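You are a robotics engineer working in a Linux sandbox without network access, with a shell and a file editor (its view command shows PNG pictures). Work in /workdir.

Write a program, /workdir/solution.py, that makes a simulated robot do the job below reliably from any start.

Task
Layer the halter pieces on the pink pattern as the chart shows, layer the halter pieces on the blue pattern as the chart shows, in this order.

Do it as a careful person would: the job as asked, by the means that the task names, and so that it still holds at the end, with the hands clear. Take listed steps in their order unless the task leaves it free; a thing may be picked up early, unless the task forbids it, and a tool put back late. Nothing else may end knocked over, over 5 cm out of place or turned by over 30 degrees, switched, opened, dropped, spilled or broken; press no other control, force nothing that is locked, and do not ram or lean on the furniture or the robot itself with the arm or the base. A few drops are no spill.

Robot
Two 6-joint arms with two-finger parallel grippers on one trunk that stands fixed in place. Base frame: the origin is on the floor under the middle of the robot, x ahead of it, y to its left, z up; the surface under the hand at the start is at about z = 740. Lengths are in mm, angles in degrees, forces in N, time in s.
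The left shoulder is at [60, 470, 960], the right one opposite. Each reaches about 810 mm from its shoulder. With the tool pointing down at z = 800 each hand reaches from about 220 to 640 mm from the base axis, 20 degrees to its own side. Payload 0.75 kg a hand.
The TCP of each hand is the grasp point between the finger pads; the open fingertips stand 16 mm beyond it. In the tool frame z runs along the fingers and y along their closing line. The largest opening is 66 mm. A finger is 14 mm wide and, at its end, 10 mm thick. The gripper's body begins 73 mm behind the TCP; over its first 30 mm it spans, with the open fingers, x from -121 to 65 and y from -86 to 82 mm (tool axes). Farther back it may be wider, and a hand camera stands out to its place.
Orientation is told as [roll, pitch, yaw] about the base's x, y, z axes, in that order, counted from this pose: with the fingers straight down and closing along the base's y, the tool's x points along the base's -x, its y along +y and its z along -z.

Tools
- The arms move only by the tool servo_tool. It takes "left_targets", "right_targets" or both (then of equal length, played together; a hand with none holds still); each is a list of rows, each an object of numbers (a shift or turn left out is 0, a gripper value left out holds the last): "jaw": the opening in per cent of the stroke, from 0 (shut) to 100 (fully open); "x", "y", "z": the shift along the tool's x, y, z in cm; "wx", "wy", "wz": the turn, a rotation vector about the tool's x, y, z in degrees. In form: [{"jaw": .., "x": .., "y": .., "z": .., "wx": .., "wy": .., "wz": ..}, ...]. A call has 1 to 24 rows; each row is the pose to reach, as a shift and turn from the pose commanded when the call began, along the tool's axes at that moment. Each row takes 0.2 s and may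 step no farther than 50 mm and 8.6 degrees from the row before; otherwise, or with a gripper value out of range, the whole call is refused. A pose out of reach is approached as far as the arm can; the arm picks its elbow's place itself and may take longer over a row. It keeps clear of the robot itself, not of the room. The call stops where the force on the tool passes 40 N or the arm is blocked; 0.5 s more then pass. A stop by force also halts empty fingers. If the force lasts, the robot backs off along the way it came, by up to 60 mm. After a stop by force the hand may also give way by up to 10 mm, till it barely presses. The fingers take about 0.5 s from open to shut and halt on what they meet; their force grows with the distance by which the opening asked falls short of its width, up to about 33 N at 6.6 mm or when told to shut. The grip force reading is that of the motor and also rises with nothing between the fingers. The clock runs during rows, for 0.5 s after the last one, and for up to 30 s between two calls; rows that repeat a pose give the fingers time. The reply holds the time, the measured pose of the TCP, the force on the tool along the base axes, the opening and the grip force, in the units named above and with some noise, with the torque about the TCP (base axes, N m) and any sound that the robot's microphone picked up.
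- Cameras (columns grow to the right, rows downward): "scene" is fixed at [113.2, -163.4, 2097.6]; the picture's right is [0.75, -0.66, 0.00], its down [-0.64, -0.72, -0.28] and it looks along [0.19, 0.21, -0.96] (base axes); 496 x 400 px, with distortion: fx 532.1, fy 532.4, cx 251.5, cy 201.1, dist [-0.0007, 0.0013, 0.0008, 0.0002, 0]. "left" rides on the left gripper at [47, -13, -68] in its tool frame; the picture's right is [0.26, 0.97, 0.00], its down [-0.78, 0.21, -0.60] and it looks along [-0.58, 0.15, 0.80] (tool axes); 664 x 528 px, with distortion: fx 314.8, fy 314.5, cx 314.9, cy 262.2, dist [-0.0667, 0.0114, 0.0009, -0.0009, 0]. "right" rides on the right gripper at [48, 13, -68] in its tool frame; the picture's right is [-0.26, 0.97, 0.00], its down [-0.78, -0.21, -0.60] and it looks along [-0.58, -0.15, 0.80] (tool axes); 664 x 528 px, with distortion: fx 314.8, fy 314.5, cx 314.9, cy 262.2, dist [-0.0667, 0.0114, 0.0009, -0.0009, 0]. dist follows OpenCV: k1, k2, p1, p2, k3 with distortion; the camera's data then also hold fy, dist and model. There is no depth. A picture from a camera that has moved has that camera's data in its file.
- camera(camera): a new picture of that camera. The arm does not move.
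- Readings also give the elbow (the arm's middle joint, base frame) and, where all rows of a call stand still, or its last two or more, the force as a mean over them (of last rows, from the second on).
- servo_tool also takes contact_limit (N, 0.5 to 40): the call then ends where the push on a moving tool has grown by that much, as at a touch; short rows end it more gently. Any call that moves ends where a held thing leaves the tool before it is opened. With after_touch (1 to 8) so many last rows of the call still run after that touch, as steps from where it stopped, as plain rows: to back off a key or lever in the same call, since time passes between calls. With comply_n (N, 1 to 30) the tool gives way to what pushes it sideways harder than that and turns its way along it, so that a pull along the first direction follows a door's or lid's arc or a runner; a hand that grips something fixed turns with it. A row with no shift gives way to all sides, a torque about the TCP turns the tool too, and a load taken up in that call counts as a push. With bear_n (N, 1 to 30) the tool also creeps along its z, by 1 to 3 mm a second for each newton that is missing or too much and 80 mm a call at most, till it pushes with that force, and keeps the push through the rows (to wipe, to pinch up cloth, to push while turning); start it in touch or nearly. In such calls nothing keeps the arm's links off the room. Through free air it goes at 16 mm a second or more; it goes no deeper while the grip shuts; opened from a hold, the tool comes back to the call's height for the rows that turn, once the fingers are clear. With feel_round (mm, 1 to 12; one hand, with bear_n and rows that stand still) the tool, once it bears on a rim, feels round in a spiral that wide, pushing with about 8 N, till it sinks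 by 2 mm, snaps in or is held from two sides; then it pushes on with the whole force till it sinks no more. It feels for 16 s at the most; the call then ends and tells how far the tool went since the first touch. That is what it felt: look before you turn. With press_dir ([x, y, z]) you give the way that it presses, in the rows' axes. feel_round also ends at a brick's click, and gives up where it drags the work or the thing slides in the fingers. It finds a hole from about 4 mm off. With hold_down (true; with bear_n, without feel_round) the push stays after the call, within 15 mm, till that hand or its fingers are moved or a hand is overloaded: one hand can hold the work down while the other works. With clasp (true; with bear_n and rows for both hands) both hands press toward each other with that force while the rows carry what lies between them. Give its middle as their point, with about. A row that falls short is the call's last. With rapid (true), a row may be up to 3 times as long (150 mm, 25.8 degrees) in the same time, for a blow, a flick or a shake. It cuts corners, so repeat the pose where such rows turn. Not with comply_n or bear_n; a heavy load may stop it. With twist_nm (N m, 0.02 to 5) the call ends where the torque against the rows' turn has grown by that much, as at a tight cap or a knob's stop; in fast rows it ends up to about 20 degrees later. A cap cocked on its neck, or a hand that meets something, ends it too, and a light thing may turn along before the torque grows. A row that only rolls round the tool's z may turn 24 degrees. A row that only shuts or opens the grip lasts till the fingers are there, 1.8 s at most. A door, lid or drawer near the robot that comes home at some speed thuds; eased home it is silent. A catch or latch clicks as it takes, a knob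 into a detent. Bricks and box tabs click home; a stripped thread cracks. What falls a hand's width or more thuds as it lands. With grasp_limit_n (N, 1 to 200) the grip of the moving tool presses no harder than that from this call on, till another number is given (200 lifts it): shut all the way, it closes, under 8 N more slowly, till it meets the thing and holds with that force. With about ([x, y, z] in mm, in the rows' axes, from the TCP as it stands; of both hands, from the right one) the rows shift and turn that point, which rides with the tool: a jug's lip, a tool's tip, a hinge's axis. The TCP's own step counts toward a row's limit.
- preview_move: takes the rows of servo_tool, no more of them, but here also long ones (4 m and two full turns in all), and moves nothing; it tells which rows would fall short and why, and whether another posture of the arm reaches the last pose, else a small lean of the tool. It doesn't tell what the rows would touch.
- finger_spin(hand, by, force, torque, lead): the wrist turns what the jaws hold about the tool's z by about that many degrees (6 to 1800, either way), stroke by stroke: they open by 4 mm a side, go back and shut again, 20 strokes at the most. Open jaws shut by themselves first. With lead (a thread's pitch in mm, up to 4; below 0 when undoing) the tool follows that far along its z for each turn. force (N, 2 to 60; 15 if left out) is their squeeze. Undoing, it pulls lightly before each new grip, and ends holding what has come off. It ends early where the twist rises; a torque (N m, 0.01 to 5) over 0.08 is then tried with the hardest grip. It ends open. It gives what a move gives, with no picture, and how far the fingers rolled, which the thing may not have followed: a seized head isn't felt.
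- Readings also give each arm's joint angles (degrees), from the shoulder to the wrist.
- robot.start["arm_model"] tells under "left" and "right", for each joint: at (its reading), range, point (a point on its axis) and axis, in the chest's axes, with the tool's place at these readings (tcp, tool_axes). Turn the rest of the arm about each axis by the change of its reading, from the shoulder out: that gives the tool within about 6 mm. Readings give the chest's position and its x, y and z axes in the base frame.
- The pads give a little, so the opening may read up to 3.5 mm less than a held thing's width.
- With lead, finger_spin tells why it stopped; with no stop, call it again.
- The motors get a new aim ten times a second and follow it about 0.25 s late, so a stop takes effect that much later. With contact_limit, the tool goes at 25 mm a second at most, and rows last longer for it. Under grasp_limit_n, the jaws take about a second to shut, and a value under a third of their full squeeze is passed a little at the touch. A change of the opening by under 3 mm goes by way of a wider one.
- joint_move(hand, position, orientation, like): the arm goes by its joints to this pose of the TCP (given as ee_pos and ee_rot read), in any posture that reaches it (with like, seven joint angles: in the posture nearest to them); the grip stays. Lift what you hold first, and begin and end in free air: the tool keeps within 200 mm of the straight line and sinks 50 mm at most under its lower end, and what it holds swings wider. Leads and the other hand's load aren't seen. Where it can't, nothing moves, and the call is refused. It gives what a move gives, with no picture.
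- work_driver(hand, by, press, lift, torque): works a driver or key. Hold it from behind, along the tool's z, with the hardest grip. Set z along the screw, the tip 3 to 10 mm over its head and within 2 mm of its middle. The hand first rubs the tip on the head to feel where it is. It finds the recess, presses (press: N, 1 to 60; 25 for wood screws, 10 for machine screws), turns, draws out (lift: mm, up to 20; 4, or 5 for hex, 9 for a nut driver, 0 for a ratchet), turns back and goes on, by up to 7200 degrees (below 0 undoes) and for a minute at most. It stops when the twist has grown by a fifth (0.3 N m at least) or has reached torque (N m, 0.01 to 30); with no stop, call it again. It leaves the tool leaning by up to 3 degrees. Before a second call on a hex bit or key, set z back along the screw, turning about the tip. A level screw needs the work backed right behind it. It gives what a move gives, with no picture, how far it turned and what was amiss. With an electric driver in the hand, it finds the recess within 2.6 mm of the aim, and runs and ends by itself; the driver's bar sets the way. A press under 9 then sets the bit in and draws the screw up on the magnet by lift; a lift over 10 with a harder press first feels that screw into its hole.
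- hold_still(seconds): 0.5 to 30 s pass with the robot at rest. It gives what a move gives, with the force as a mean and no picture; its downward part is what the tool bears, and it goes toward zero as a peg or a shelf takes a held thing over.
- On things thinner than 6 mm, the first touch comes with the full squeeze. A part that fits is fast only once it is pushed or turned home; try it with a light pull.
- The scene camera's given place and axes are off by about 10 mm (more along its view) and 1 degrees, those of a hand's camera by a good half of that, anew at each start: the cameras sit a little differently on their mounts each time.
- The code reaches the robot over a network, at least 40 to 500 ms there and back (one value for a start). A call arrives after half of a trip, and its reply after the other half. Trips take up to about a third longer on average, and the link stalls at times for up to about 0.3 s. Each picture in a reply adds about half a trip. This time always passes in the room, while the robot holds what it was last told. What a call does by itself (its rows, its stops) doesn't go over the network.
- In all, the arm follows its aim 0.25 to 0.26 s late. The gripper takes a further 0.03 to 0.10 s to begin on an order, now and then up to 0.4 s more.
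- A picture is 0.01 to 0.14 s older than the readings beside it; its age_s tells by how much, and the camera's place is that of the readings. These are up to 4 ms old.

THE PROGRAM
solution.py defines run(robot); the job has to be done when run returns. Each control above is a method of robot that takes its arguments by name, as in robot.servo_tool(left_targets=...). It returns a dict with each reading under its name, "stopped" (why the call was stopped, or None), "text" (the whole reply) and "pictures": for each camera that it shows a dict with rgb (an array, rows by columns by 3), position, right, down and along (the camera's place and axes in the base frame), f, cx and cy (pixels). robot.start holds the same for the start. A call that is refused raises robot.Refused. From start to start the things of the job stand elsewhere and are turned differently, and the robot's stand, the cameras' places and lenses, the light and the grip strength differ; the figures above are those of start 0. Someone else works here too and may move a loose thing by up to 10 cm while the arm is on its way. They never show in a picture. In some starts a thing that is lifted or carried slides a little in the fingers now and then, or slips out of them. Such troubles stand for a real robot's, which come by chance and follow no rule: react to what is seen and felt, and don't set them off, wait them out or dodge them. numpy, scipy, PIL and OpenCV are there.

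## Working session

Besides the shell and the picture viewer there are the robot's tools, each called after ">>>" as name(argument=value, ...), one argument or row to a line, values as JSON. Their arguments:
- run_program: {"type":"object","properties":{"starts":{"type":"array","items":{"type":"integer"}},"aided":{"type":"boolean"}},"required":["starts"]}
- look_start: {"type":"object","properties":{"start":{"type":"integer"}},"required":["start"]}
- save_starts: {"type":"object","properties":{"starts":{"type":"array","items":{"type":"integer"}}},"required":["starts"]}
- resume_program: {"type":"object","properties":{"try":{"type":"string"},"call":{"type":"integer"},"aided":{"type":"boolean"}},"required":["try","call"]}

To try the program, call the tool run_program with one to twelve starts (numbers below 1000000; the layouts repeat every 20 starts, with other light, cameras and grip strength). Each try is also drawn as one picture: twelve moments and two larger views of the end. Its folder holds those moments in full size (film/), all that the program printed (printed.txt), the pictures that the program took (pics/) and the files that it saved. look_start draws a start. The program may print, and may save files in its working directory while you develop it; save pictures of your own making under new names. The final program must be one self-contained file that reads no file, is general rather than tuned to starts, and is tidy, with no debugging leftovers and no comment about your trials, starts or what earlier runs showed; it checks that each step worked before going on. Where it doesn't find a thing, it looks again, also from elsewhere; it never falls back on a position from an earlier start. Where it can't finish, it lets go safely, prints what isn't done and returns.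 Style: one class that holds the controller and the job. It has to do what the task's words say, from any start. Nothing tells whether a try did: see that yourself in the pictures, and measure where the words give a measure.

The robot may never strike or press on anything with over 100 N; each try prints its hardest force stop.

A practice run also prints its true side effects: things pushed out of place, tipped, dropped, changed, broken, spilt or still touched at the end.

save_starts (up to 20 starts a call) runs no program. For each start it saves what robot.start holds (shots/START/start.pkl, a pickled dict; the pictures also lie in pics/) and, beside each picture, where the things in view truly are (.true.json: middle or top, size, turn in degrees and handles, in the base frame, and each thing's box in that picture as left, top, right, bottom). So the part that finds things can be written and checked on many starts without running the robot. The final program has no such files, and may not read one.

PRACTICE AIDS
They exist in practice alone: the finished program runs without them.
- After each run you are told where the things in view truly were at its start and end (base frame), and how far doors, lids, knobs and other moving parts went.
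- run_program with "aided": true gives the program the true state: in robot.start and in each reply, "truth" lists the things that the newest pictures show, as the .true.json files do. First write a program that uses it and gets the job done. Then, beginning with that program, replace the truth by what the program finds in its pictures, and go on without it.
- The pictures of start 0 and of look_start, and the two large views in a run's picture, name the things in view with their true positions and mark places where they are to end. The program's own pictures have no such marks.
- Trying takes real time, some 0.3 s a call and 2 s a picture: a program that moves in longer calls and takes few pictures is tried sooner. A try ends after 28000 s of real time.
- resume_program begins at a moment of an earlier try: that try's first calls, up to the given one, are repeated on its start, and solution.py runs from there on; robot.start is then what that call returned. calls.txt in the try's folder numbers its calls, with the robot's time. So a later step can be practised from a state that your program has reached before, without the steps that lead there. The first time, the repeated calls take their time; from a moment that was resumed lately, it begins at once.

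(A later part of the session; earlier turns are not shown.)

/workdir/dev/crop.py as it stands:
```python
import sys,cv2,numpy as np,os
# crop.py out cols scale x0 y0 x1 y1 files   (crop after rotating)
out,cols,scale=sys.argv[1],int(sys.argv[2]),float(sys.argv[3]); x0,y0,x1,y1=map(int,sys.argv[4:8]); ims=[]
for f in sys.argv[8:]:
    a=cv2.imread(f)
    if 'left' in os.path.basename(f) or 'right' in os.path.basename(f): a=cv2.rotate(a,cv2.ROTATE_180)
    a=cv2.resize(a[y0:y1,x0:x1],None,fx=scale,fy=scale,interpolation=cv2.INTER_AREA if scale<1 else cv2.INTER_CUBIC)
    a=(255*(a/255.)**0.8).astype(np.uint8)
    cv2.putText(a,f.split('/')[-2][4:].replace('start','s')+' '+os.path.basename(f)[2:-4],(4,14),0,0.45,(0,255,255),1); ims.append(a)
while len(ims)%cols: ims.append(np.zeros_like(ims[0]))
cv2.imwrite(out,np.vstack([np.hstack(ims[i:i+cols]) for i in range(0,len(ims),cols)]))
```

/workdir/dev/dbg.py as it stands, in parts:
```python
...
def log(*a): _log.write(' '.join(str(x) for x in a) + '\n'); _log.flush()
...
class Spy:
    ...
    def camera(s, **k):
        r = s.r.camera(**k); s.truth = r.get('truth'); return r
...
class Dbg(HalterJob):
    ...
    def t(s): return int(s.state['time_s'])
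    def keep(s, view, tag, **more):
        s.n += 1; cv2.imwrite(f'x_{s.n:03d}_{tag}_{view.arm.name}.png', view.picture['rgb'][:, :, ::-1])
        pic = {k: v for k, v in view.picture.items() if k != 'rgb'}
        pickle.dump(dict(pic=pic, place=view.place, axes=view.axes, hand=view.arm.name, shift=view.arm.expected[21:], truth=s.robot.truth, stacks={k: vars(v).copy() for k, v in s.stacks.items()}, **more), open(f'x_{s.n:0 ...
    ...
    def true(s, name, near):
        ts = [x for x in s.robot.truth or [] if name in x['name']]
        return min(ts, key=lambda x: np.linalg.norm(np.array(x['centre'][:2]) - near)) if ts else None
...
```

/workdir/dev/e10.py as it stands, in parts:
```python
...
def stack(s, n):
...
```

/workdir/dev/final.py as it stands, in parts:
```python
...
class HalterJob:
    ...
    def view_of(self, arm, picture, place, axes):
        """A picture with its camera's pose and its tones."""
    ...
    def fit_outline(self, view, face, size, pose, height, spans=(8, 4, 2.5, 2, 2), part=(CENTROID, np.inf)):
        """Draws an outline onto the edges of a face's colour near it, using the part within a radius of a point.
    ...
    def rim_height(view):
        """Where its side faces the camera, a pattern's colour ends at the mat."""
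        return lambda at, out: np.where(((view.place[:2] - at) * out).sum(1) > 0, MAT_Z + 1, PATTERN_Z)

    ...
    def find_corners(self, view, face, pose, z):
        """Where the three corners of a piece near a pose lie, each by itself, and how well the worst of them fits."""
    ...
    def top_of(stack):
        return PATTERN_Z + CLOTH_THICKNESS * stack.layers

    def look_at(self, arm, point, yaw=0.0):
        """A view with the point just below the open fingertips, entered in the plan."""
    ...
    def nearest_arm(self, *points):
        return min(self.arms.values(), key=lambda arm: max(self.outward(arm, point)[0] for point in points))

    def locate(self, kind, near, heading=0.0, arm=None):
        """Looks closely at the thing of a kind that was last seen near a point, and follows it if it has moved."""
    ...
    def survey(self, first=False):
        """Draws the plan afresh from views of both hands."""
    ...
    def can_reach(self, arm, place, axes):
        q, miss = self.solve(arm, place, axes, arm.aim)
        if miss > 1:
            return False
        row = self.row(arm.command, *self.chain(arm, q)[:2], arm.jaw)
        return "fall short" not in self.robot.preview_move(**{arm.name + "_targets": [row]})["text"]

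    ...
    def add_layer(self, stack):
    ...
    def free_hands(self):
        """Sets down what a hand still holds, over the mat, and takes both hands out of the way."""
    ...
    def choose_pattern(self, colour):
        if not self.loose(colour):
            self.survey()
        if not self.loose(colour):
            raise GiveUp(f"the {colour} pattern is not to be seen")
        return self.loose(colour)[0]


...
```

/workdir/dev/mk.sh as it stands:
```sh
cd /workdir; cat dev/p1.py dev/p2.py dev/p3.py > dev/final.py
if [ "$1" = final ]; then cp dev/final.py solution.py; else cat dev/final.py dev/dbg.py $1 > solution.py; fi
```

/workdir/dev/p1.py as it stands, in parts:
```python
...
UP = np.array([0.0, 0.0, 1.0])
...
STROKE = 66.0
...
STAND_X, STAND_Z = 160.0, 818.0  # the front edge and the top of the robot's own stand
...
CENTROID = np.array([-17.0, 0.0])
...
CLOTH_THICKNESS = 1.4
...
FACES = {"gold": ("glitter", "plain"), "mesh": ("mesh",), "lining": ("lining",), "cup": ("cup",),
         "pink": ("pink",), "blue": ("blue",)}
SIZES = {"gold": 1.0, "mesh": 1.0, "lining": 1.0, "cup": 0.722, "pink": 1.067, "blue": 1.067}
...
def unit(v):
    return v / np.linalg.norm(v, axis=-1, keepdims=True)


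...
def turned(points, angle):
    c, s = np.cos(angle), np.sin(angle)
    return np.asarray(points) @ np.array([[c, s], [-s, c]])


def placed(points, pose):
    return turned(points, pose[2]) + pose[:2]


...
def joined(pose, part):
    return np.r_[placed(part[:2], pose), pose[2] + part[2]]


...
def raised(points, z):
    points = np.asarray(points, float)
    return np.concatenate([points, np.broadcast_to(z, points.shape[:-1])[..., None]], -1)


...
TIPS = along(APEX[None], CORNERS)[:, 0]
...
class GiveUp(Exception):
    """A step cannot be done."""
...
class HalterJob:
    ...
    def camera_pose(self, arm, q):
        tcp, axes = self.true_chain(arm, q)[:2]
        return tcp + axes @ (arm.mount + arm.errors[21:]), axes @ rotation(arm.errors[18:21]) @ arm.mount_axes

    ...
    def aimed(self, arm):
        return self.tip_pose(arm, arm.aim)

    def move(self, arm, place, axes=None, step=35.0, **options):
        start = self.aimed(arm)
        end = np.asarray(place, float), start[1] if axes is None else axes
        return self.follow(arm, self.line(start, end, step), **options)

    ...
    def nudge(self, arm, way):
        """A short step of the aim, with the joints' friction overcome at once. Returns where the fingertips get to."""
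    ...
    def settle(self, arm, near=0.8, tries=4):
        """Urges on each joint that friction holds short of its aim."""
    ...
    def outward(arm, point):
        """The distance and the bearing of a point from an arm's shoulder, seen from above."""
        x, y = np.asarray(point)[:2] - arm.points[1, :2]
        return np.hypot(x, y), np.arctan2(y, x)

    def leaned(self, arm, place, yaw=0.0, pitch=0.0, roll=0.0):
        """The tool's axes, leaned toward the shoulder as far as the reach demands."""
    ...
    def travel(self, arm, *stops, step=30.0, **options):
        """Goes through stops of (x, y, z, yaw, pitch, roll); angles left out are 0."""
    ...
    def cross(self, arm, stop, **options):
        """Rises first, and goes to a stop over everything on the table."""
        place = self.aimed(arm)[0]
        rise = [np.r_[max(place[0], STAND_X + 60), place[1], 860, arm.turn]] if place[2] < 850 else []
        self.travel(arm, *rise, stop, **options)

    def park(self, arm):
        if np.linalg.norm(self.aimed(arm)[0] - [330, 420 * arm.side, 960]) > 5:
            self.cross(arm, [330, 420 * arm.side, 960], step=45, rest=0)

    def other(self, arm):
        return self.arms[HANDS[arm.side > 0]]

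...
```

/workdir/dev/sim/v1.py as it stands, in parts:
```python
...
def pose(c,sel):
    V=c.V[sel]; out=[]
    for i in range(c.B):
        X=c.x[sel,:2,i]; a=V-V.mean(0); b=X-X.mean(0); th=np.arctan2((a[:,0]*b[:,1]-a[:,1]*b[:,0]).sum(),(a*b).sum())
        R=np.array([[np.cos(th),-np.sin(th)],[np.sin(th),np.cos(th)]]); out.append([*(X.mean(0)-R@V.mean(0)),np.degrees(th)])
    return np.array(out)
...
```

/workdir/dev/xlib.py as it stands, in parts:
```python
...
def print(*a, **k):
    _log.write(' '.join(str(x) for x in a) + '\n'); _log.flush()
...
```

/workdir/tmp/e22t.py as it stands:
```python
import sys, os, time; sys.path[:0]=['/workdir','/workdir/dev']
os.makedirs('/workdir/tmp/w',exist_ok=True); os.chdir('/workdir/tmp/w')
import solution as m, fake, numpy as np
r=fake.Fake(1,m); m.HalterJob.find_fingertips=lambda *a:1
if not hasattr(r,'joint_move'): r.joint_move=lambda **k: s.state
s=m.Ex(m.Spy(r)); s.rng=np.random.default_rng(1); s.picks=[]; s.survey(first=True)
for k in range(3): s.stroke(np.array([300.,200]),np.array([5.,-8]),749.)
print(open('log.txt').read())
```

```bash
cd /workdir; python dev/crop.py tmp/a.png 4 0.55 0 0 664 528 $(for s in 1 3 4 5 2 12 15 6; do ls runs/027_start$s/*stack*.png | tail -1; done); for d in runs/027_start{5,0,7}; do echo == $d; grep -E "touch|stroke|PAT|STOP|HANG|CONV|RESULT|lay" $d/log.txt | cut -c1-170; done | sed 's/stopped in row//; s/the force on the tool passed its limit//; s/(the readings are from after the stop); the commanded//' | head -100
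```

```text
== runs/027_start5
RESULT pink gold False [-0.3 -1.2] 0.8 f 0.26 0.43 true [ 0. -2.] top 771.0 axle [1.4 0. ] corner [1.4 1.7] t152
PAT [[-5, 0], [-5, -10], [16, -4]] f 0.40 top 771.0 pat [-0.2  0.1] 
   touch r 437 step 0.70 0.96/3 -0.16/5 -0.16/3 -0.26/6 -0.36/7
   stroke c2 mode own firm 1.0 want [-15.6   3.9] hand [-11.8   1.6] +0.3/2.7 +0.1/4.3 +0.2/4.2 +0.0/4.4 +0.1/5.1 +0.2/4.3 ^1.6/13.6 ^3.8/14.0 ^7.3/14.1
PAT [[-2, 8], [-6, -5], [7, -2]] f 0.92 top 759.0 pat [ 0.1 -0.7] got [-8.7  1.6]
   touch r 441 step 0.70 0.17/5 -0.03/6
   stroke c0 mode bear want [ 2.4 -8.1] hand [ 2.7 -7. ] -0.4/1.0 ^1.6/10.1 ^3.5/10.2 ^6.7/10.2
PAT [[1, -4], [0, -7], [5, -5]] f 0.96 top 759.0 pat [-0.4  1.3] got [ 2.6 -9.6]
   touch r 345 step 0.44 2.01/5 1.91/5 1.11/6 0.61/5 0.01/5 -0.09/5 -0.30/5 -0.50/9 -0.49/11
   stroke c1 mode own firm 1.0 want [-0.4  6.8] hand [0.5 1.3] -0.1/2.5 -0.2/4.4 -0.1/5.5 ^0.1/3.6 ^0.1/5.0 ^0.9/7.6
PAT [[-2, 3], [-1, -1], [3, 1]] f 0.98 top 758.0 pat [ 0.2 -1.5] got [-0.6  5.2]
   touch r 429 step 0.68 3.22/5 2.41/5 1.71/5 0.91/5 -0.40/4 -0.70/9 -0.69/9
  STOP left 240  1 (left hand): the held thing left the tool; the commanded pose is now the measured one [267.1  92.1 753.8]
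  STOP left 241  1 (left hand): the held thing left the tool; the commanded pose is now the measured one [267.8  89.6 761.5]
HANG
    s.add_layer(stack); stack.layers = 0; s.true_up('gold', stack, 6); stack.layers = 1
    if corners is None or t['top_z'] > 800: log('HANG'); raise TimeoutError
== runs/027_start0
RESULT pink gold False [-2.5 -0.5] 0.5 f 0.21 0.35 true [-1. -3.] top 779.0 axle [ 1.9 -2.1] corner [ 1.9 -1. ] t150
PAT [[-5, -4], [-3, -12], [7, -5]] f 0.49 top 779.0 pat [-0.3  0.6] 
   touch r 285 step 0.30 -0.03/6 -0.13/4 -1.04/6 -1.04/4 -1.14/6 -1.44/6 -1.44/8 -1.44/8 -1.44/13
   stroke c1 mode own firm 1.0 want [ 3.3 12.4] hand [8.3 7.9] +0.0/2.2 +2.9/2.1 +3.0/2.4 +3.0/1.3 +1.1/3.1 ^1.3/10.3 ^1.3/10.6 ^2.0/11.4
PAT [[-6, -1], [-4, -10], [11, 0]] f 0.54 top 776.0 pat [-0.1 -0.2] got [-0.6  2.6]
   touch r 347 step 0.44 2.94/4 2.74/5 1.12/3 1.02/5 0.31/7 0.31/6 0.21/6
   stroke c2 mode bear want [-11.4  -0.2] hand [-6.1 -2.6] -0.4/5.3 ^-0.1/7.7 ^0.1/8.5 ^3.2/8.0
PAT [[-10, -3], [-5, -8], [-8, 2]] f 0.56 top 766.0 pat [ 0.3 -0. ] got [-18.6   1.3]
   touch r 388 step 0.55 0.60/5 0.51/5 0.41/5 0.21/8
   stroke c0 mode own firm 1.0 want [10.   2.9] hand [9.  0.3] +0.1/1.5 +0.5/0.6 +0.0/0.5 +0.0/1.7 ^1.4/10.3 ^3.1/10.6 ^6.9/10.5
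PAT [[0, -3], [1, -9], [6, -1]] f 0.81 top 763.0 pat [-0.4  0.8] got [9.9 0.5]
   touch r 287 step 0.30 3.08/6 2.98/6 2.18/6 1.98/5 1.87/6 1.77/5
   stroke c1 mode own firm 0.5 want [-1.1  9. ] hand [-0.8  7.2] -0.5/0.4 -0.9/0.8 -1.4/1.4 -1.5/1.8 ^-0.3/8.7 ^0.8/9.2 ^3.4/9.1
PAT [[0, -2], [2, -5], [3, 0]] f 0.94 top 760.0 pat [ 0.1 -0.1] got [0.7 4.1]
   touch r 285 step 0.30 1.58/6 1.28/5 0.87/5 0.47/6 0.47/5 -0.64/6 -1.15/8 -1.25/8 -1.25/8
  STOP left 280  1 (left hand):  at 40 N  [314.8 344.9 755.7]
HANG
    s.add_layer(stack); stack.layers = 0; s.true_up('gold', stack, 6); stack.layers = 1
    if corners is None or t['top_z'] > 800: log('HANG'); raise TimeoutError
== runs/027_start7
RESULT pink gold False [-0.   0.4] 3.0 f 0.28 0.45 true [-4.  1.] top 774.0 axle [ 0.5 -1.5] corner [0.3 4.8] t154
PAT [[-8, 0], [-6, -5], [0, 1]] f 0.39 top 774.0 pat [-0.2 -0.2] 
   touch r 346 step 0.44 0.83/5 0.63/6 0.52/6 0.72/6
   stroke c0 mode own firm 1.0 want [ 7.7 -0.5] hand [ 6.4 -0.7] +0.5/0.2 -0.1/1.1 +0.6/1.3 ^0.7/8.3 ^1.8/8.4 ^5.7/8.4
PAT [[-3, 0], [-3, -4], [7, 4]] f 0.57 top 772.0 pat [0.1 0. ] got [ 4.4 -0.2]
   touch r 309 step 0.35 2.58/6 1.70/6 1.70/7 1.60/6
   stroke c2 mode own firm 0.5 want [-7.4 -4. ] hand [-5.3 -5.6] -0.2/1.5 -0.1/1.3 -0.2/1.2 ^0.7/9.0 ^2.6/9.1 ^6.3/9.1
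PAT [[-6, -1], [-4, -6], [5, 3]] f 0.80 top 764.0 pat [0.  0.2] got [-2.5 -0.7]
   touch r 348 step 0.45 1.67/5 1.07/6 0.67/6 0.57/5 -0.60/6 -0.82/5 -0.92/10 -0.92/9 -0.92/13
  STOP left 223  1 (left hand):  at 40 N  [360.4 288.5 755.8]
PAT [[13, -23], [28, -15], [28, -8]] f 0.76 top 775.0 pat [-0.5  1. ] got [ 18.1 -20.3]
   touch r 269 step 0.30 1.08/7 0.98/7 0.88/6
   stroke c1 mode bear want [-17.6   9.6] hand [-9.9  2.9] -0.8/9.9 ^-0.7/11.9 ^-0.6/13.3 ^0.5/16.4
PAT [[3, -18], [13, -11], [22, -5]] f 0.82 top 777.0 pat [-0.6  0.5] got [-15.2   4.5]
   touch r 324 step 0.39 0.49/8 0.19/11 0.17/10 0.17/10
   stroke c2 mode bear want [-19.4   4.8] hand [-10.2  -3.9] -0.3/11.0 ^0.0/10.5 ^-0.2/11.7 ^0.7/13.7
PAT [[-8, -23], [6, -11], [8, -6]] f 0.87 top 777.0 pat [-0.8 -0.1] got [-14.8  -0.2]
   touch r 355 step 0.46 0.33/10 0.33/9
   stroke c0 mode bear want [ 6.3 19. ] hand [12.9  8.9] -0.4/7.5 ^-0.2/14.3 ^0.6/15.5 ^0.8/16.1
PAT [[9, -14], [16, -5], [18, -2]] f 0.97 top 770.0 pat [0.7 0.5] got [17.1 10. ]
  lay 6.0
RESULT pink mesh True [-2.8  2.9] 1.4 f 0.70 0.86 true [-4.  3.] top 772.0 t359
PAT [[-8, -2], [-3, 4], [-2, 3]] f 0.57 top 772.0 pat [-0.2 -0.3] 
   touch r 344 step 0.44 3.33/5 2.62/7 2.52/5 1.63/6 1.53/5 1.43/6
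   stroke c0 mode own firm 0.5 want [7.7 2. ] hand [4.5 4.6] -0.6/1.7 -0.4/3.7 -0.1/2.5 ^0.9/5.0 ^4.0/5.9 ^6.0/5.5
PAT [[-4, 4], [-4, 4], [4, 3]] f 0.76 top 770.0 pat [ 0.1 -0.7] got [3.5 6.3]
   touch r 345 step 0.44 3.52/6 2.14/6 1.84/5 0.75/6 0.65/5 0.04/7 -0.06/8 -0.06/9
   stroke c0 mode bear want [ 4.2 -4.3] hand [ 6.4 -7. ] -0.2/-3.5 ^0.3/9.9 ^1.3/10.8 ^4.7/11.2
PAT [[4, 0], [5, 4], [9, 4]] f 0.78 top 771.0 pat [ 0.4 -1.2] got [ 8.1 -5.8]
  lay 14.0
RESULT pink lining True [-0.1  1.3] 1.2 f 0.77 0.92 true [-4.  0.] top 782.0 t471
PAT [[0, 5], [-1, -1], [1, 1]] f 0.53 top 782.0 pat [-0.   0.1] 
   touch r 350 step 0.45 1.75/6 1.34/6 0.75/6 0.65/5 0.55/5
   stroke c0 mode bear want [-0.5 -4.7] hand [-0.1 -2.9] -1.8/1.8 ^-0.2/3.7 ^1.5/4.4 ^5.0/4.6
PAT [[-7, 4], [-9, -2], [5, 0]] f 0.72 top 774.0 pat [ 0.1 -0.2] got [-7.3 -1. ]
   touch r 344 step 0.43 5.01/6 4.90/6 4.80/5 4.09/6 3.29/7 2.29/6 2.19/6 2.09/6
   stroke c0 mode own firm 0.5 want [ 6.9 -3.7] hand [10.  -5.2] +1.3/-4.0 +0.7/-3.9 -0.1/-3.4 ^0.2/11.5 ^0.7/10.4 ^1.1/9.5
PAT [[-5, 9], [-9, -2], [5, 0]] f 0.85 top 772.0 pat [ 0.  -0.2] got [1.4 5.1]
```

View /workdir/tmp/a.png

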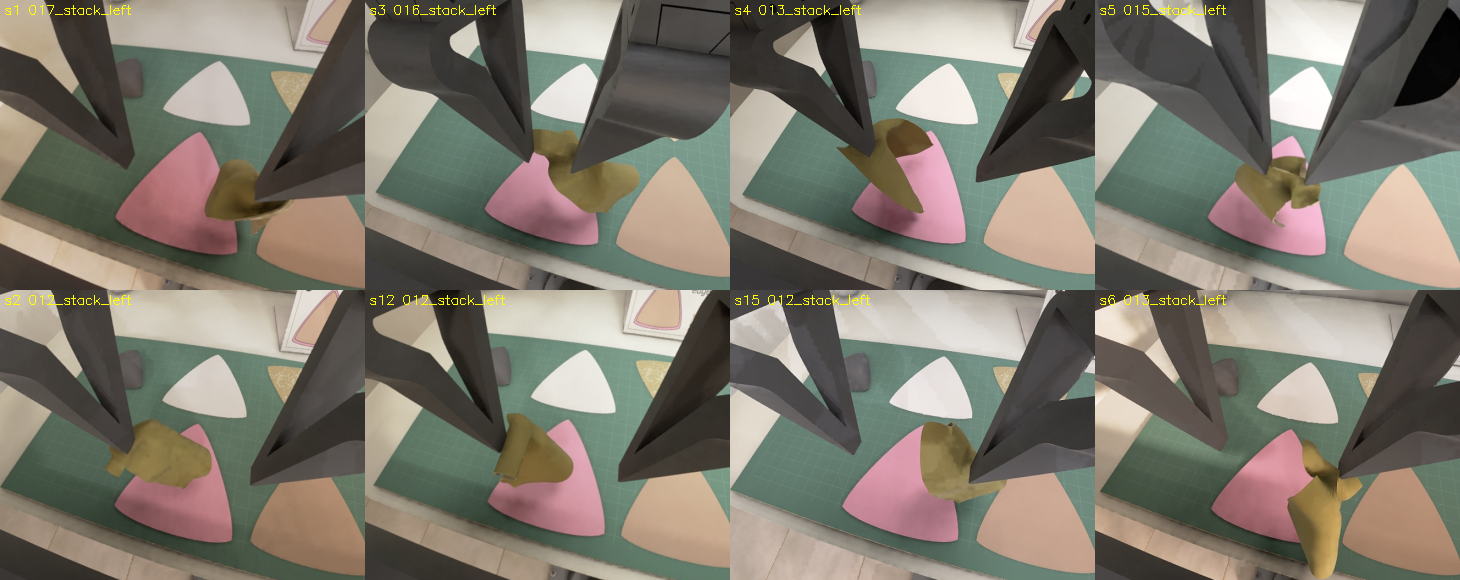

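```bash
cd /workdir; for d in runs/026_start*; do grep -E "rub open|MAT " $d/log.txt | sed 's/want.*hand/hand/; s/mode //' | cut -c1-110 | paste - - | cut -c1-170; done; ls dev/sim; python -c "import mujoco; print(mujoco.__version__)"
```

```text
  rub open 62 bear N 3 z 1.1 1.6 F 10.7 [16.4, -10.0, 9.9] hand [ 0.2 -0.2] -0.1	MAT moved [ 5.9 -3.2] -3.3 fit 0.89 top 753.0
  rub open 62 bear N 1 z 1.5 1.7 F 4.7 [22.3, -18.0, -2.6] hand [1.6 8.4] 5.3	MAT moved [-0.   5.6] 2.3 fit 0.88 top 752.0
  rub open 30 bear N 3 z 1.6 1.6 F 9.4 [-23.0, 19.3, 8.4] hand [  8.9 -10.2] -5.7	MAT moved [ 11.1 -12.5] -6.1 fit 0.90 top 753.0
  rub open 30 bear N 1 z 1.9 2.0 F 5.2 [16.0, 16.1, 1.3] hand [-5.3 -2.3] -0.3	MAT moved [-2.1  0. ] -1.0 fit 0.92 top 750.0
  rub open 62 bear N 6 z 2.4 2.3 F 9.6 [-16.0, -21.0, 10.8] hand [5.1 9.3] 5.3	MAT moved [11.4 14.1] 7.9 fit 0.92 top 750.0
  rub open 62 bear N 1 z 2.8 2.8 F 6.2 [-12.9, -12.5, 5.3] hand [ 4.4 -7.9] -5.0	MAT moved [ 3.3 -6.2] -1.7 fit 0.93 top 750.0
  rub open 62 own extra 1 z 0.7 0.9 F 8.6 [20.1, -17.3, 0.2] hand [-9.5  0.6] -0.5	MAT moved [-8.2  0.7] -0.8 fit 0.93 top 750.0
  rub open 30 own extra 2.5 z -0.7 1.0 F 10.2 [17.2, -20.1, -0.2] hand [0.3 6.6] 5.0	MAT moved [-0.6  3.7] 1.9 fit 0.93 top 750.0
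  rub open 30 own extra 2.5 z -0.4 0.9 F 8.2 [2.4, -2.1, 0.8] hand [ 0.7 -1.4] 0.0	
  rub open 62 bear N 3 z 1.8 2.0 F 11.4 [3.0, 0.0, 9.1] hand [-0.9  0.5] -0.7	MAT moved [ 4.  -2.4] -3.4 fit 0.94 top 754.0
  rub open 62 own extra 1 z 1.7 1.8 F 11.3 [3.5, -4.8, 3.3] hand [-2.8  8.2] 4.3	MAT moved [-4.4  8.1] 2.1 fit 0.98 top 753.0
  rub open 62 bear N 3 z 1.6 1.8 F 8.8 [-19.7, 20.6, 7.9] hand [ 8.  -9.3] -5.4	MAT moved [ 9.7 -9. ] -8.8 fit 0.38 top 767.0
  rub open 30 own extra 1 z 0.3 0.6 F 8.1 [23.2, -15.9, -0.7] hand [-5.9  1. ] 0.2	MAT moved [-5.2  1. ] 0.0 fit 0.95 top 750.0
  rub open 62 own extra 2.5 z 0.2 0.9 F 10.6 [20.2, -18.9, -1.4] hand [3.6 5.7] 5.1	MAT moved [3.8 3.3] 2.6 fit 0.96 top 751.0
  rub open 30 own extra 2.5 z 0.3 0.1 F 7.4 [-25.4, 22.3, 5.2] hand [ 10.  -12.2] -5.2	MAT moved [ 11.9 -13. ] -4.9 fit 0.95 top 751.0
  rub open 62 own extra 2.5 z 1.5 1.4 F 9.9 [20.2, 19.9, 4.1] hand [-7.3 -4. ] 0.5	MAT moved [-6.5 -5.7] -1.2 fit 0.86 top 750.0
  rub open 30 own extra 1 z 1.1 1.2 F 8.5 [-19.8, -26.0, 5.9] hand [3.4 9.5] 5.0	MAT moved [1.9 7.1] 3.8 fit 0.90 top 753.0
  rub open 30 own extra 2.5 z 1.3 1.4 F 8.8 [-6.8, -4.5, 8.2] hand [ 2.  -5.3] -5.2	MAT moved [ 2.4 -4. ] -2.7 fit 0.90 top 750.0
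  rub open 30 bear N 3 z 0.6 0.8 F 9.7 [6.6, 3.4, 11.2] hand [-0.2  0.1] 0.2	MAT moved [7.8 4. ] 1.4 fit 0.87 top 750.0
  rub open 62 own extra 1 z 1.4 1.4 F 10.7 [-14.1, -18.5, 11.6] hand [5.5 9.2] 4.9	MAT moved [4.4 7.9] 5.2 fit 0.88 top 750.0
  rub open 30 bear N 3 z 1.3 1.6 F 8.2 [-17.7, -16.9, 7.4] hand [ 4.  -5.3] -4.8	MAT moved [ 7.6 -0.2] 0.0 fit 0.92 top 751.0
  rub open 30 bear N 1 z 2.1 1.9 F 4.5 [16.8, 15.4, 0.8] hand [-4.  -0.9] -0.0	MAT moved [-1.8 -0.5] -1.8 fit 0.90 top 750.0
  rub open 62 bear N 1 z 2.3 2.4 F 5.8 [-14.8, -19.8, 7.5] hand [ 3.4 10.6] 5.3	MAT moved [ 3.1 11. ] 5.3 fit 0.88 top 750.0
  rub open 62 own extra 1 z 1.8 13.3 F 4.4 [-16.4, -17.9, 3.6] hand [10.7 -8.5] -6.1	MAT moved [-0.1 -0.4] -0.3 fit 0.89 top 750.0
cloth.py
hang0.pkl
hang1.pkl
hang2.pkl
hang3.pkl
hang4.pkl
hang5.pkl
hang6.pkl
hang7.pkl
lib.py
pin0.pkl
pin3.pkl
t1.py
t2.py
t3.py
t4.py
t5.py
t6.py
t7.py
u1.py
u2.py
v1.py
3.10.0
```

```bash
cd /workdir; cat > dev/e23.py <<'E'


class Ex(Dbg):
    def pick(s, name, values):
        v = values[s.rng.integers(len(values))]; s.picks.append(f'{name} {v}'); return v
    def choice(s, name, value): return {'height': 36.0}.get(name, value)
    def lies_on(s, arm, kind, stack):
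        s.ok = super().lies_on(arm, kind, stack); return True
    def stroke(s, point, way, floor, upright=False):
        arm = s.nearest_arm(point); s.park(s.other(arm)); F = arm.name + '_wrist_force'
        angle = 0 if upright else s.pick('roll', [40, 48]); jaw = 40 if upright else STROKE
        s.cross(arm, np.r_[max(point[0], STAND_X + 70), point[1], 880], jaw=jaw, rest=0)
        for side in (np.sign(way[1]), -np.sign(way[1])):
            roll = -side * np.radians(angle); axes = s.leaned(arm, raised(point, floor), 0, 0, roll)
            off = axes @ [0, side * (jaw / 2 + 2.4), -1.2] * (not upright); at = raised(point, floor) - off; axes = s.leaned(arm, at, 0, 0, roll)
            if all(s.can_reach(arm, at + raised(w, -2), axes) for w in (0 * way, way)): break
        else: raise GiveUp('too near')
        s.travel(arm, np.r_[at + 50 * UP, 0, 0, roll], np.r_[at + 16 * UP, 0, 0, roll], step=20); s.settle(arm, 1, 2)
        for height in (9, 5): s.move(arm, at + height * UP, axes, step=4)
        give = np.clip((s.outward(arm, point)[0] / 330) ** 2, 0.6, 2.5); step = np.clip(give / 1.5, 0.6, 1.0); tr = []; fs = [s.state[F][2]]
        for _ in range(16):
            place = s.nudge(arm, -step * UP); fs.append(s.state[F][2]); tr.append(f"{place[2] - at[2]:.1f}/{fs[-1]:.0f}")
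            if len(fs) > 3 and fs[-1] > np.median(fs[:-2]) + 3 and fs[-2] > np.median(fs[:-2]) + 1.2: break
        log(f'   touch r {s.outward(arm, point)[0]:.0f}', *tr[-7:], (place - at)[:2])
        start = place; n = int(np.linalg.norm(way) / 3) + 1; tr = []; dz = 0
        for k in range(n):
            place = s.nudge(arm, raised(way / n, dz)); lag = (way * (k + 1) / n - (place - start)[:2]) @ unit(way); up = place[2] - start[2]
            dz = give / 2 if lag > 5 else -up if up > 0.4 and lag < 2 else 0
            tr.append(f'{up:+.1f}/{lag:.0f}')
        hand = (place - start)[:2]
        if not getattr(s, 'shown', 0): s.shown = 1; s.keep(s.view_of(arm, s.robot.camera(camera=arm.name)['pictures'][arm.name], *s.camera_pose(arm, arm.q)), 'rub')
        for dz in (1.5 * give, 1.5 * give, 3): p2 = s.nudge(arm, dz * UP)
        s.move(arm, s.aimed(arm)[0] + 40 * UP, step=12, touching=True)
        log('   stroke', *s.picks, f'side {side:.0f} want {way} hand {hand}', *tr[-3:]); s.picks = []
    def true_up(s, kind, stack, count):
        face, z, off, k0 = FACES[kind][-1], s.top_of(stack) + CLOTH_THICKNESS, np.zeros(3), None
        for i in range(count + 1):
            view = s.look_at(s.nearest_arm(stack.pose[:2]), placed(CENTROID, stack.pose)); s.keep(view, 'stack')
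            r = s.fit_outline(view, stack.colour, SIZES[stack.colour], stack.pose, s.rim_height(view), (6, 4, 2.5, 2, 2)); moved = r.pose[:2] - stack.pose[:2]
            if r.fit > 0.35: stack.pose = r.pose
            corners, fit = s.find_corners(view, face, stack.pose, z); t = s.true(kind, stack.pose[:2])
            if corners is None or t['top_z'] > 800: log('HANG'); raise TimeoutError
            log(f"PAT {(corners - placed(TIPS, joined(stack.pose, off))).round().astype(int).tolist()} top {t['top_z']:.0f} pat {moved}", f'got {corners[k0] - before}' if k0 is not None else '')
            if i == count: break
            if np.linalg.norm(corners - placed(TIPS, joined(stack.pose, off)), axis=1).max() < 2.5:
                log('CONVERGED'); off = np.zeros(3) if off.any() else np.r_[turned([6, 0], s.rng.uniform(0, 6.3)), s.rng.uniform(-0.04, 0.04)]
            goals = placed(TIPS, joined(stack.pose, off)); misses = goals - corners
            k0 = int(np.argmax(np.linalg.norm(misses, axis=1) + 0.4 * (misses * unit(goals - goals.mean(0))).sum(1))); before = corners[k0]
            way = misses[k0] / max(1, np.linalg.norm(misses[k0]) / 20); upright = i >= count - 2; s.picks.append('centre' if upright else f'c{k0}')
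            try: s.stroke(corners.mean(0) if upright else corners[k0] + 26 * unit(corners.mean(0) - corners[k0]), way, z, upright)
            except GiveUp as e: log('gave up', str(e)[:40]); s.picks = []; s.free_hands()
    def run(s):
        s.rng = np.random.default_rng(int(s.robot.start['pictures']['left']['rgb'].sum())); s.picks = []
        s.survey(first=True)
        pattern = s.locate('pink', s.choose_pattern('pink').middle); stack = s.stacks['pink'] = SimpleNamespace(colour='pink', pose=pattern.pose, layers=0)
        s.stacks['blue'] = SimpleNamespace(colour='blue', pose=pattern.pose - [0, 346, 0], layers=0)
        try: s.add_layer(stack); stack.layers = 0; s.true_up('gold', stack, 8)
        except GiveUp as e: log('gave up', e)
        s.free_hands()
LIMIT = 400
def run(robot):
    try: Ex(Spy(robot)).run()
    except TimeoutError: pass
    except Exception: log(traceback.format_exc()[-700:])
E
sh dev/mk.sh dev/e23.py; sed -i 's/^for k in range(3).*/for p,w,u in (([300.,200],[5.,-8],0),([262.,335],[5.,8],0),([370.,143],[5.,-8],0),([300.,200],[5.,-8],1)): s.stroke(np.array(p),np.array(w),749.,bool(u))/' tmp/e22t.py;  OMP_NUM_THREADS=1 python tmp/e22t.py 2>&1 | tail -12 | cut -c1-220
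```

```text
survey 48 [8, 8] [array([0., 0.]), array([0., 0.])] gold2 mesh2 lini2 cup2 pink1 blue1
   touch r 361 -2.7/0 -3.5/0 -4.3/0 -5.1/0 -5.9/0 -6.7/0 -7.5/0 [ 0.6 -1. ]
   stroke roll 40 side -1 want [ 5. -8.] hand [ 4.6 -7.2] -0.0/1 +0.0/1 +0.0/1
   touch r 243 -1.0/0 -1.6/0 -2.2/0 -2.8/0 -3.4/0 -4.0/0 -4.6/0 [-0.  0.]
   stroke roll 48 side 1 want [5. 8.] hand [4.4 7.4] -0.0/1 -0.0/1 -0.0/1
   touch r 451 -5.0/0 -6.0/0 -7.0/0 -8.0/0 -9.0/0 -10.0/0 -11.0/0 [-0.  0.]
   stroke roll 48 side -1 want [ 5. -8.] hand [ 4.9 -7.2] -0.0/1 -0.0/1 -0.0/1
   touch r 361 3.4/0 2.6/0 1.8/0 1.0/0 0.2/0 -0.0/2 -0.0/5 [-0.  0.]
   stroke side -1 want [ 5. -8.] hand [ 5.4 -9.6] -0.0/-2 -0.0/-2 -0.0/-2
```

>>> run_program(
  starts=[1,3,4,0,2,12,15],
  aided=true,
)

```text
start 1: the program ran to its end; ended at 324 s after 243 calls; force stops 2, the hardest at 40 N; side effects: ht gold is still touched; picture: runs/028_start1/film.png
truly, at the start (base frame, mm): gold piece middle [330.0, 316.0, 750.0]; gold piece middle [505.0, -30.0, 750.0]; mesh piece middle [471.0, 143.0, 750.0]; mesh piece middle [294.0, -376.0, 750.0]; lining piece middle [295.0, -30.0, 750.0]; lining piece middle [470.0, -203.0, 750.0]; triangle cup middle [476.0, 316.0, 763.0]; triangle cup middle [476.0, -376.0, 763.0]; pink pattern middle [312.0, 143.0, 751.0], turned -90.0 degrees; blue pattern middle [312.0, -203.0, 751.0], turned -90.0 degrees; green work board middle [400.0, -30.0, 744.0], turned -90.0 degrees; black thumb nut middle [715.0, -230.0, 1175.0], turned -90.0 degrees; black thumb nut middle [715.0, -290.0, 1175.0], turned -90.0 degrees; chart middle [754.0, -207.0, 873.0], turned -85.0 degrees; winder bed middle [760.0, -30.0, 1200.0], turned -90.0 degrees
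truly, at the end (base frame, mm): gold piece middle [280.0, 94.0, 865.0]; gold piece middle [505.0, -30.0, 750.0]; mesh piece middle [471.0, 143.0, 750.0]; mesh piece middle [294.0, -376.0, 750.0]; lining piece middle [295.0, -30.0, 750.0]; lining piece middle [471.0, -203.0, 750.0]; triangle cup middle [476.0, 316.0, 763.0]; triangle cup middle [476.0, -376.0, 763.0]; pink pattern middle [313.0, 143.0, 751.0], turned -90.0 degrees; blue pattern middle [312.0, -203.0, 751.0], turned -90.0 degrees; green work board middle [400.0, -30.0, 744.0], turned -90.0 degrees; skirt on a hanger middle [548.0, -775.0, 1092.0], turned -178.0 degrees; black thumb nut middle [715.0, -290.0, 1175.0], turned -90.0 degrees

start 3: the program ran to its end; ended at 470 s after 332 calls; force stops 4, the hardest at 40 N; side effects: ht gold is still touched; picture: runs/028_start3/film.png
truly, at the start (base frame, mm): gold piece middle [330.0, 316.0, 750.0]; gold piece middle [505.0, -30.0, 750.0]; mesh piece middle [471.0, 143.0, 750.0]; mesh piece middle [294.0, -376.0, 750.0]; lining piece middle [295.0, -30.0, 750.0]; lining piece middle [470.0, -203.0, 750.0]; triangle cup middle [476.0, 316.0, 763.0]; triangle cup middle [476.0, -376.0, 763.0]; pink pattern middle [312.0, 143.0, 751.0], turned -90.0 degrees; blue pattern middle [312.0, -203.0, 751.0], turned -90.0 degrees; green work board middle [400.0, -30.0, 744.0], turned -90.0 degrees; black thumb nut middle [715.0, -230.0, 1175.0], turned -90.0 degrees; black thumb nut middle [715.0, -290.0, 1175.0], turned -90.0 degrees
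truly, at the end (base frame, mm): gold piece middle [280.0, 92.0, 873.0]; gold piece middle [505.0, -30.0, 750.0]; mesh piece middle [471.0, 143.0, 750.0]; mesh piece middle [294.0, -376.0, 750.0]; lining piece middle [295.0, -30.0, 750.0]; lining piece middle [471.0, -203.0, 750.0]; triangle cup middle [477.0, 316.0, 763.0]; triangle cup middle [476.0, -376.0, 763.0]; pink pattern middle [312.0, 143.0, 751.0], turned -90.0 degrees; blue pattern middle [312.0, -203.0, 751.0], turned -90.0 degrees; green work board middle [400.0, -30.0, 744.0], turned -90.0 degrees; skirt on a hanger middle [548.0, -775.0, 1092.0], turned -178.0 degrees; black thumb nut middle [715.0, -290.0, 1175.0], turned -90.0 degrees; chart middle [716.0, -222.0, 873.0], turned -88.0 degrees

start 4: the program ran to its end; ended at 339 s after 240 calls; force stops 2, the hardest at 40 N; side effects: ht gold is still touched; picture: runs/028_start4/film.png
truly, at the start (base frame, mm): gold piece middle [330.0, 316.0, 750.0]; gold piece middle [505.0, -30.0, 750.0]; mesh piece middle [471.0, 143.0, 750.0]; mesh piece middle [294.0, -376.0, 750.0]; lining piece middle [295.0, -30.0, 750.0]; lining piece middle [470.0, -203.0, 750.0]; triangle cup middle [476.0, 316.0, 763.0]; triangle cup middle [476.0, -376.0, 763.0]; pink pattern middle [312.0, 143.0, 751.0], turned -90.0 degrees; blue pattern middle [312.0, -203.0, 751.0], turned -90.0 degrees; green work board middle [400.0, -30.0, 744.0], turned -90.0 degrees; black thumb nut middle [715.0, -230.0, 1175.0], turned -90.0 degrees
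truly, at the end (base frame, mm): gold piece middle [281.0, 124.0, 889.0]; gold piece middle [505.0, -30.0, 750.0]; mesh piece middle [471.0, 143.0, 750.0]; mesh piece middle [294.0, -376.0, 750.0]; lining piece middle [295.0, -30.0, 750.0]; lining piece middle [471.0, -203.0, 750.0]; triangle cup middle [476.0, 316.0, 763.0]; triangle cup middle [476.0, -376.0, 763.0]; pink pattern middle [313.0, 142.0, 751.0], turned -90.0 degrees; blue pattern middle [312.0, -203.0, 751.0], turned -90.0 degrees; green work board middle [400.0, -30.0, 744.0], turned -90.0 degrees; skirt on a hanger middle [548.0, -775.0, 1092.0], turned -178.0 degrees

start 0: the program ran to its end; ended at 248 s after 188 calls; force stops 2, the hardest at 40 N; side effects: ht gold is still touched; picture: runs/028_start0/film.png
truly, at the start (base frame, mm): gold piece middle [379.0, 466.0, 750.0]; gold piece middle [555.0, 120.0, 750.0]; mesh piece middle [521.0, 293.0, 750.0]; mesh piece middle [345.0, -226.0, 750.0]; lining piece middle [345.0, 120.0, 750.0]; lining piece middle [521.0, -53.0, 750.0]; triangle cup middle [526.0, 466.0, 763.0]; triangle cup middle [526.0, -226.0, 763.0]; pink pattern middle [362.0, 293.0, 751.0], turned -90.0 degrees; blue pattern middle [362.0, -53.0, 751.0], turned -90.0 degrees; green work board middle [450.0, 120.0, 744.0], turned -90.0 degrees; black thumb nut middle [765.0, -80.0, 1175.0], turned -90.0 degrees; black thumb nut middle [765.0, -140.0, 1175.0], turned -90.0 degrees
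truly, at the end (base frame, mm): gold piece middle [313.0, 318.0, 846.0]; gold piece middle [555.0, 120.0, 750.0]; mesh piece middle [521.0, 293.0, 750.0]; mesh piece middle [345.0, -226.0, 750.0]; lining piece middle [345.0, 120.0, 750.0]; lining piece middle [521.0, -53.0, 750.0]; triangle cup middle [526.0, 466.0, 763.0]; triangle cup middle [526.0, -226.0, 763.0]; pink pattern middle [362.0, 293.0, 751.0], turned -90.0 degrees; blue pattern middle [362.0, -53.0, 751.0], turned -90.0 degrees; green work board middle [450.0, 120.0, 744.0], turned -90.0 degrees; skirt on a hanger middle [598.0, -625.0, 1092.0], turned -178.0 degrees; blouse on a hanger middle [594.0, -702.0, 1118.0], turned 178.0 degrees

start 2: the program ran to its end; ended at 318 s after 264 calls; force stops 2, the hardest at 40 N; side effects: none; picture: runs/028_start2/film.png
truly, at the start (base frame, mm): gold piece middle [329.0, 466.0, 750.0]; gold piece middle [505.0, 120.0, 750.0]; mesh piece middle [471.0, 293.0, 750.0]; mesh piece middle [295.0, -226.0, 750.0]; lining piece middle [295.0, 120.0, 750.0]; lining piece middle [471.0, -53.0, 750.0]; triangle cup middle [476.0, 466.0, 763.0]; triangle cup middle [476.0, -226.0, 763.0]; pink pattern middle [312.0, 293.0, 751.0], turned -90.0 degrees; blue pattern middle [312.0, -53.0, 751.0], turned -90.0 degrees; green work board middle [400.0, 120.0, 744.0], turned -90.0 degrees; chart middle [729.0, -34.0, 873.0], turned -85.0 degrees
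truly, at the end (base frame, mm): gold piece middle [286.0, 292.0, 758.0]; gold piece middle [505.0, 120.0, 750.0]; mesh piece middle [471.0, 293.0, 750.0]; mesh piece middle [295.0, -226.0, 750.0]; lining piece middle [295.0, 120.0, 750.0]; lining piece middle [471.0, -53.0, 750.0]; triangle cup middle [476.0, 466.0, 763.0]; triangle cup middle [476.0, -226.0, 763.0]; pink pattern middle [312.0, 293.0, 751.0], turned -90.0 degrees; blue pattern middle [312.0, -53.0, 751.0], turned -90.0 degrees; skirt on a hanger middle [548.0, -625.0, 1092.0], turned -178.0 degrees; green work board middle [400.0, 120.0, 744.0], turned -90.0 degrees; blouse on a hanger middle [544.0, -702.0, 1118.0], turned 178.0 degrees

start 12: the program ran to its end; ended at 407 s after 284 calls; force stops 1, the hardest at 55 N; side effects: none; picture: runs/028_start12/film.png
truly, at the start (base frame, mm): gold piece middle [329.0, 416.0, 750.0]; gold piece middle [505.0, 70.0, 750.0]; mesh piece middle [471.0, 243.0, 750.0]; mesh piece middle [295.0, -276.0, 750.0]; lining piece middle [295.0, 70.0, 750.0]; lining piece middle [471.0, -103.0, 750.0]; triangle cup middle [476.0, 416.0, 763.0]; triangle cup middle [476.0, -276.0, 763.0]; pink pattern middle [312.0, 243.0, 751.0], turned -90.0 degrees; blue pattern middle [312.0, -103.0, 751.0], turned -90.0 degrees; green work board middle [400.0, 70.0, 744.0], turned -90.0 degrees; black thumb nut middle [715.0, -130.0, 1175.0], turned -90.0 degrees; black thumb nut middle [715.0, -190.0, 1175.0], turned -90.0 degrees
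truly, at the end (base frame, mm): gold piece middle [298.0, 247.0, 755.0]; gold piece middle [505.0, 70.0, 750.0]; mesh piece middle [471.0, 243.0, 750.0]; mesh piece middle [295.0, -276.0, 750.0]; lining piece middle [295.0, 70.0, 750.0]; lining piece middle [471.0, -103.0, 750.0]; triangle cup middle [476.0, 416.0, 763.0]; triangle cup middle [476.0, -276.0, 763.0]; pink pattern middle [312.0, 243.0, 751.0], turned -90.0 degrees; blue pattern middle [312.0, -103.0, 751.0], turned -90.0 degrees; skirt on a hanger middle [548.0, -675.0, 1092.0], turned -178.0 degrees; green work board middle [400.0, 70.0, 744.0], turned -90.0 degrees

start 15: the program ran to its end; ended at 399 s after 293 calls; force stops 4, the hardest at 40 N; side effects: ht gold is still touched; picture: runs/028_start15/film.png
truly, at the start (base frame, mm): gold piece middle [380.0, 416.0, 750.0]; gold piece middle [555.0, 70.0, 750.0]; mesh piece middle [521.0, 243.0, 750.0]; mesh piece middle [344.0, -276.0, 750.0]; lining piece middle [345.0, 70.0, 750.0]; lining piece middle [521.0, -103.0, 750.0]; triangle cup middle [526.0, 416.0, 763.0]; triangle cup middle [526.0, -276.0, 763.0]; pink pattern middle [362.0, 243.0, 751.0], turned -90.0 degrees; blue pattern middle [362.0, -103.0, 751.0], turned -90.0 degrees; green work board middle [450.0, 70.0, 744.0], turned -90.0 degrees; black thumb nut middle [765.0, -130.0, 1175.0], turned -90.0 degrees
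truly, at the end (base frame, mm): gold piece middle [330.0, 179.0, 859.0]; gold piece middle [555.0, 70.0, 750.0]; mesh piece middle [521.0, 243.0, 750.0]; mesh piece middle [344.0, -276.0, 750.0]; lining piece middle [345.0, 70.0, 750.0]; lining piece middle [521.0, -103.0, 750.0]; triangle cup middle [526.0, 416.0, 763.0]; triangle cup middle [526.0, -276.0, 763.0]; pink pattern middle [363.0, 243.0, 751.0], turned -91.0 degrees; blue pattern middle [362.0, -103.0, 751.0], turned -90.0 degrees; green work board middle [450.0, 70.0, 744.0], turned -90.0 degrees; skirt on a hanger middle [598.0, -675.0, 1092.0], turned -178.0 degrees
```

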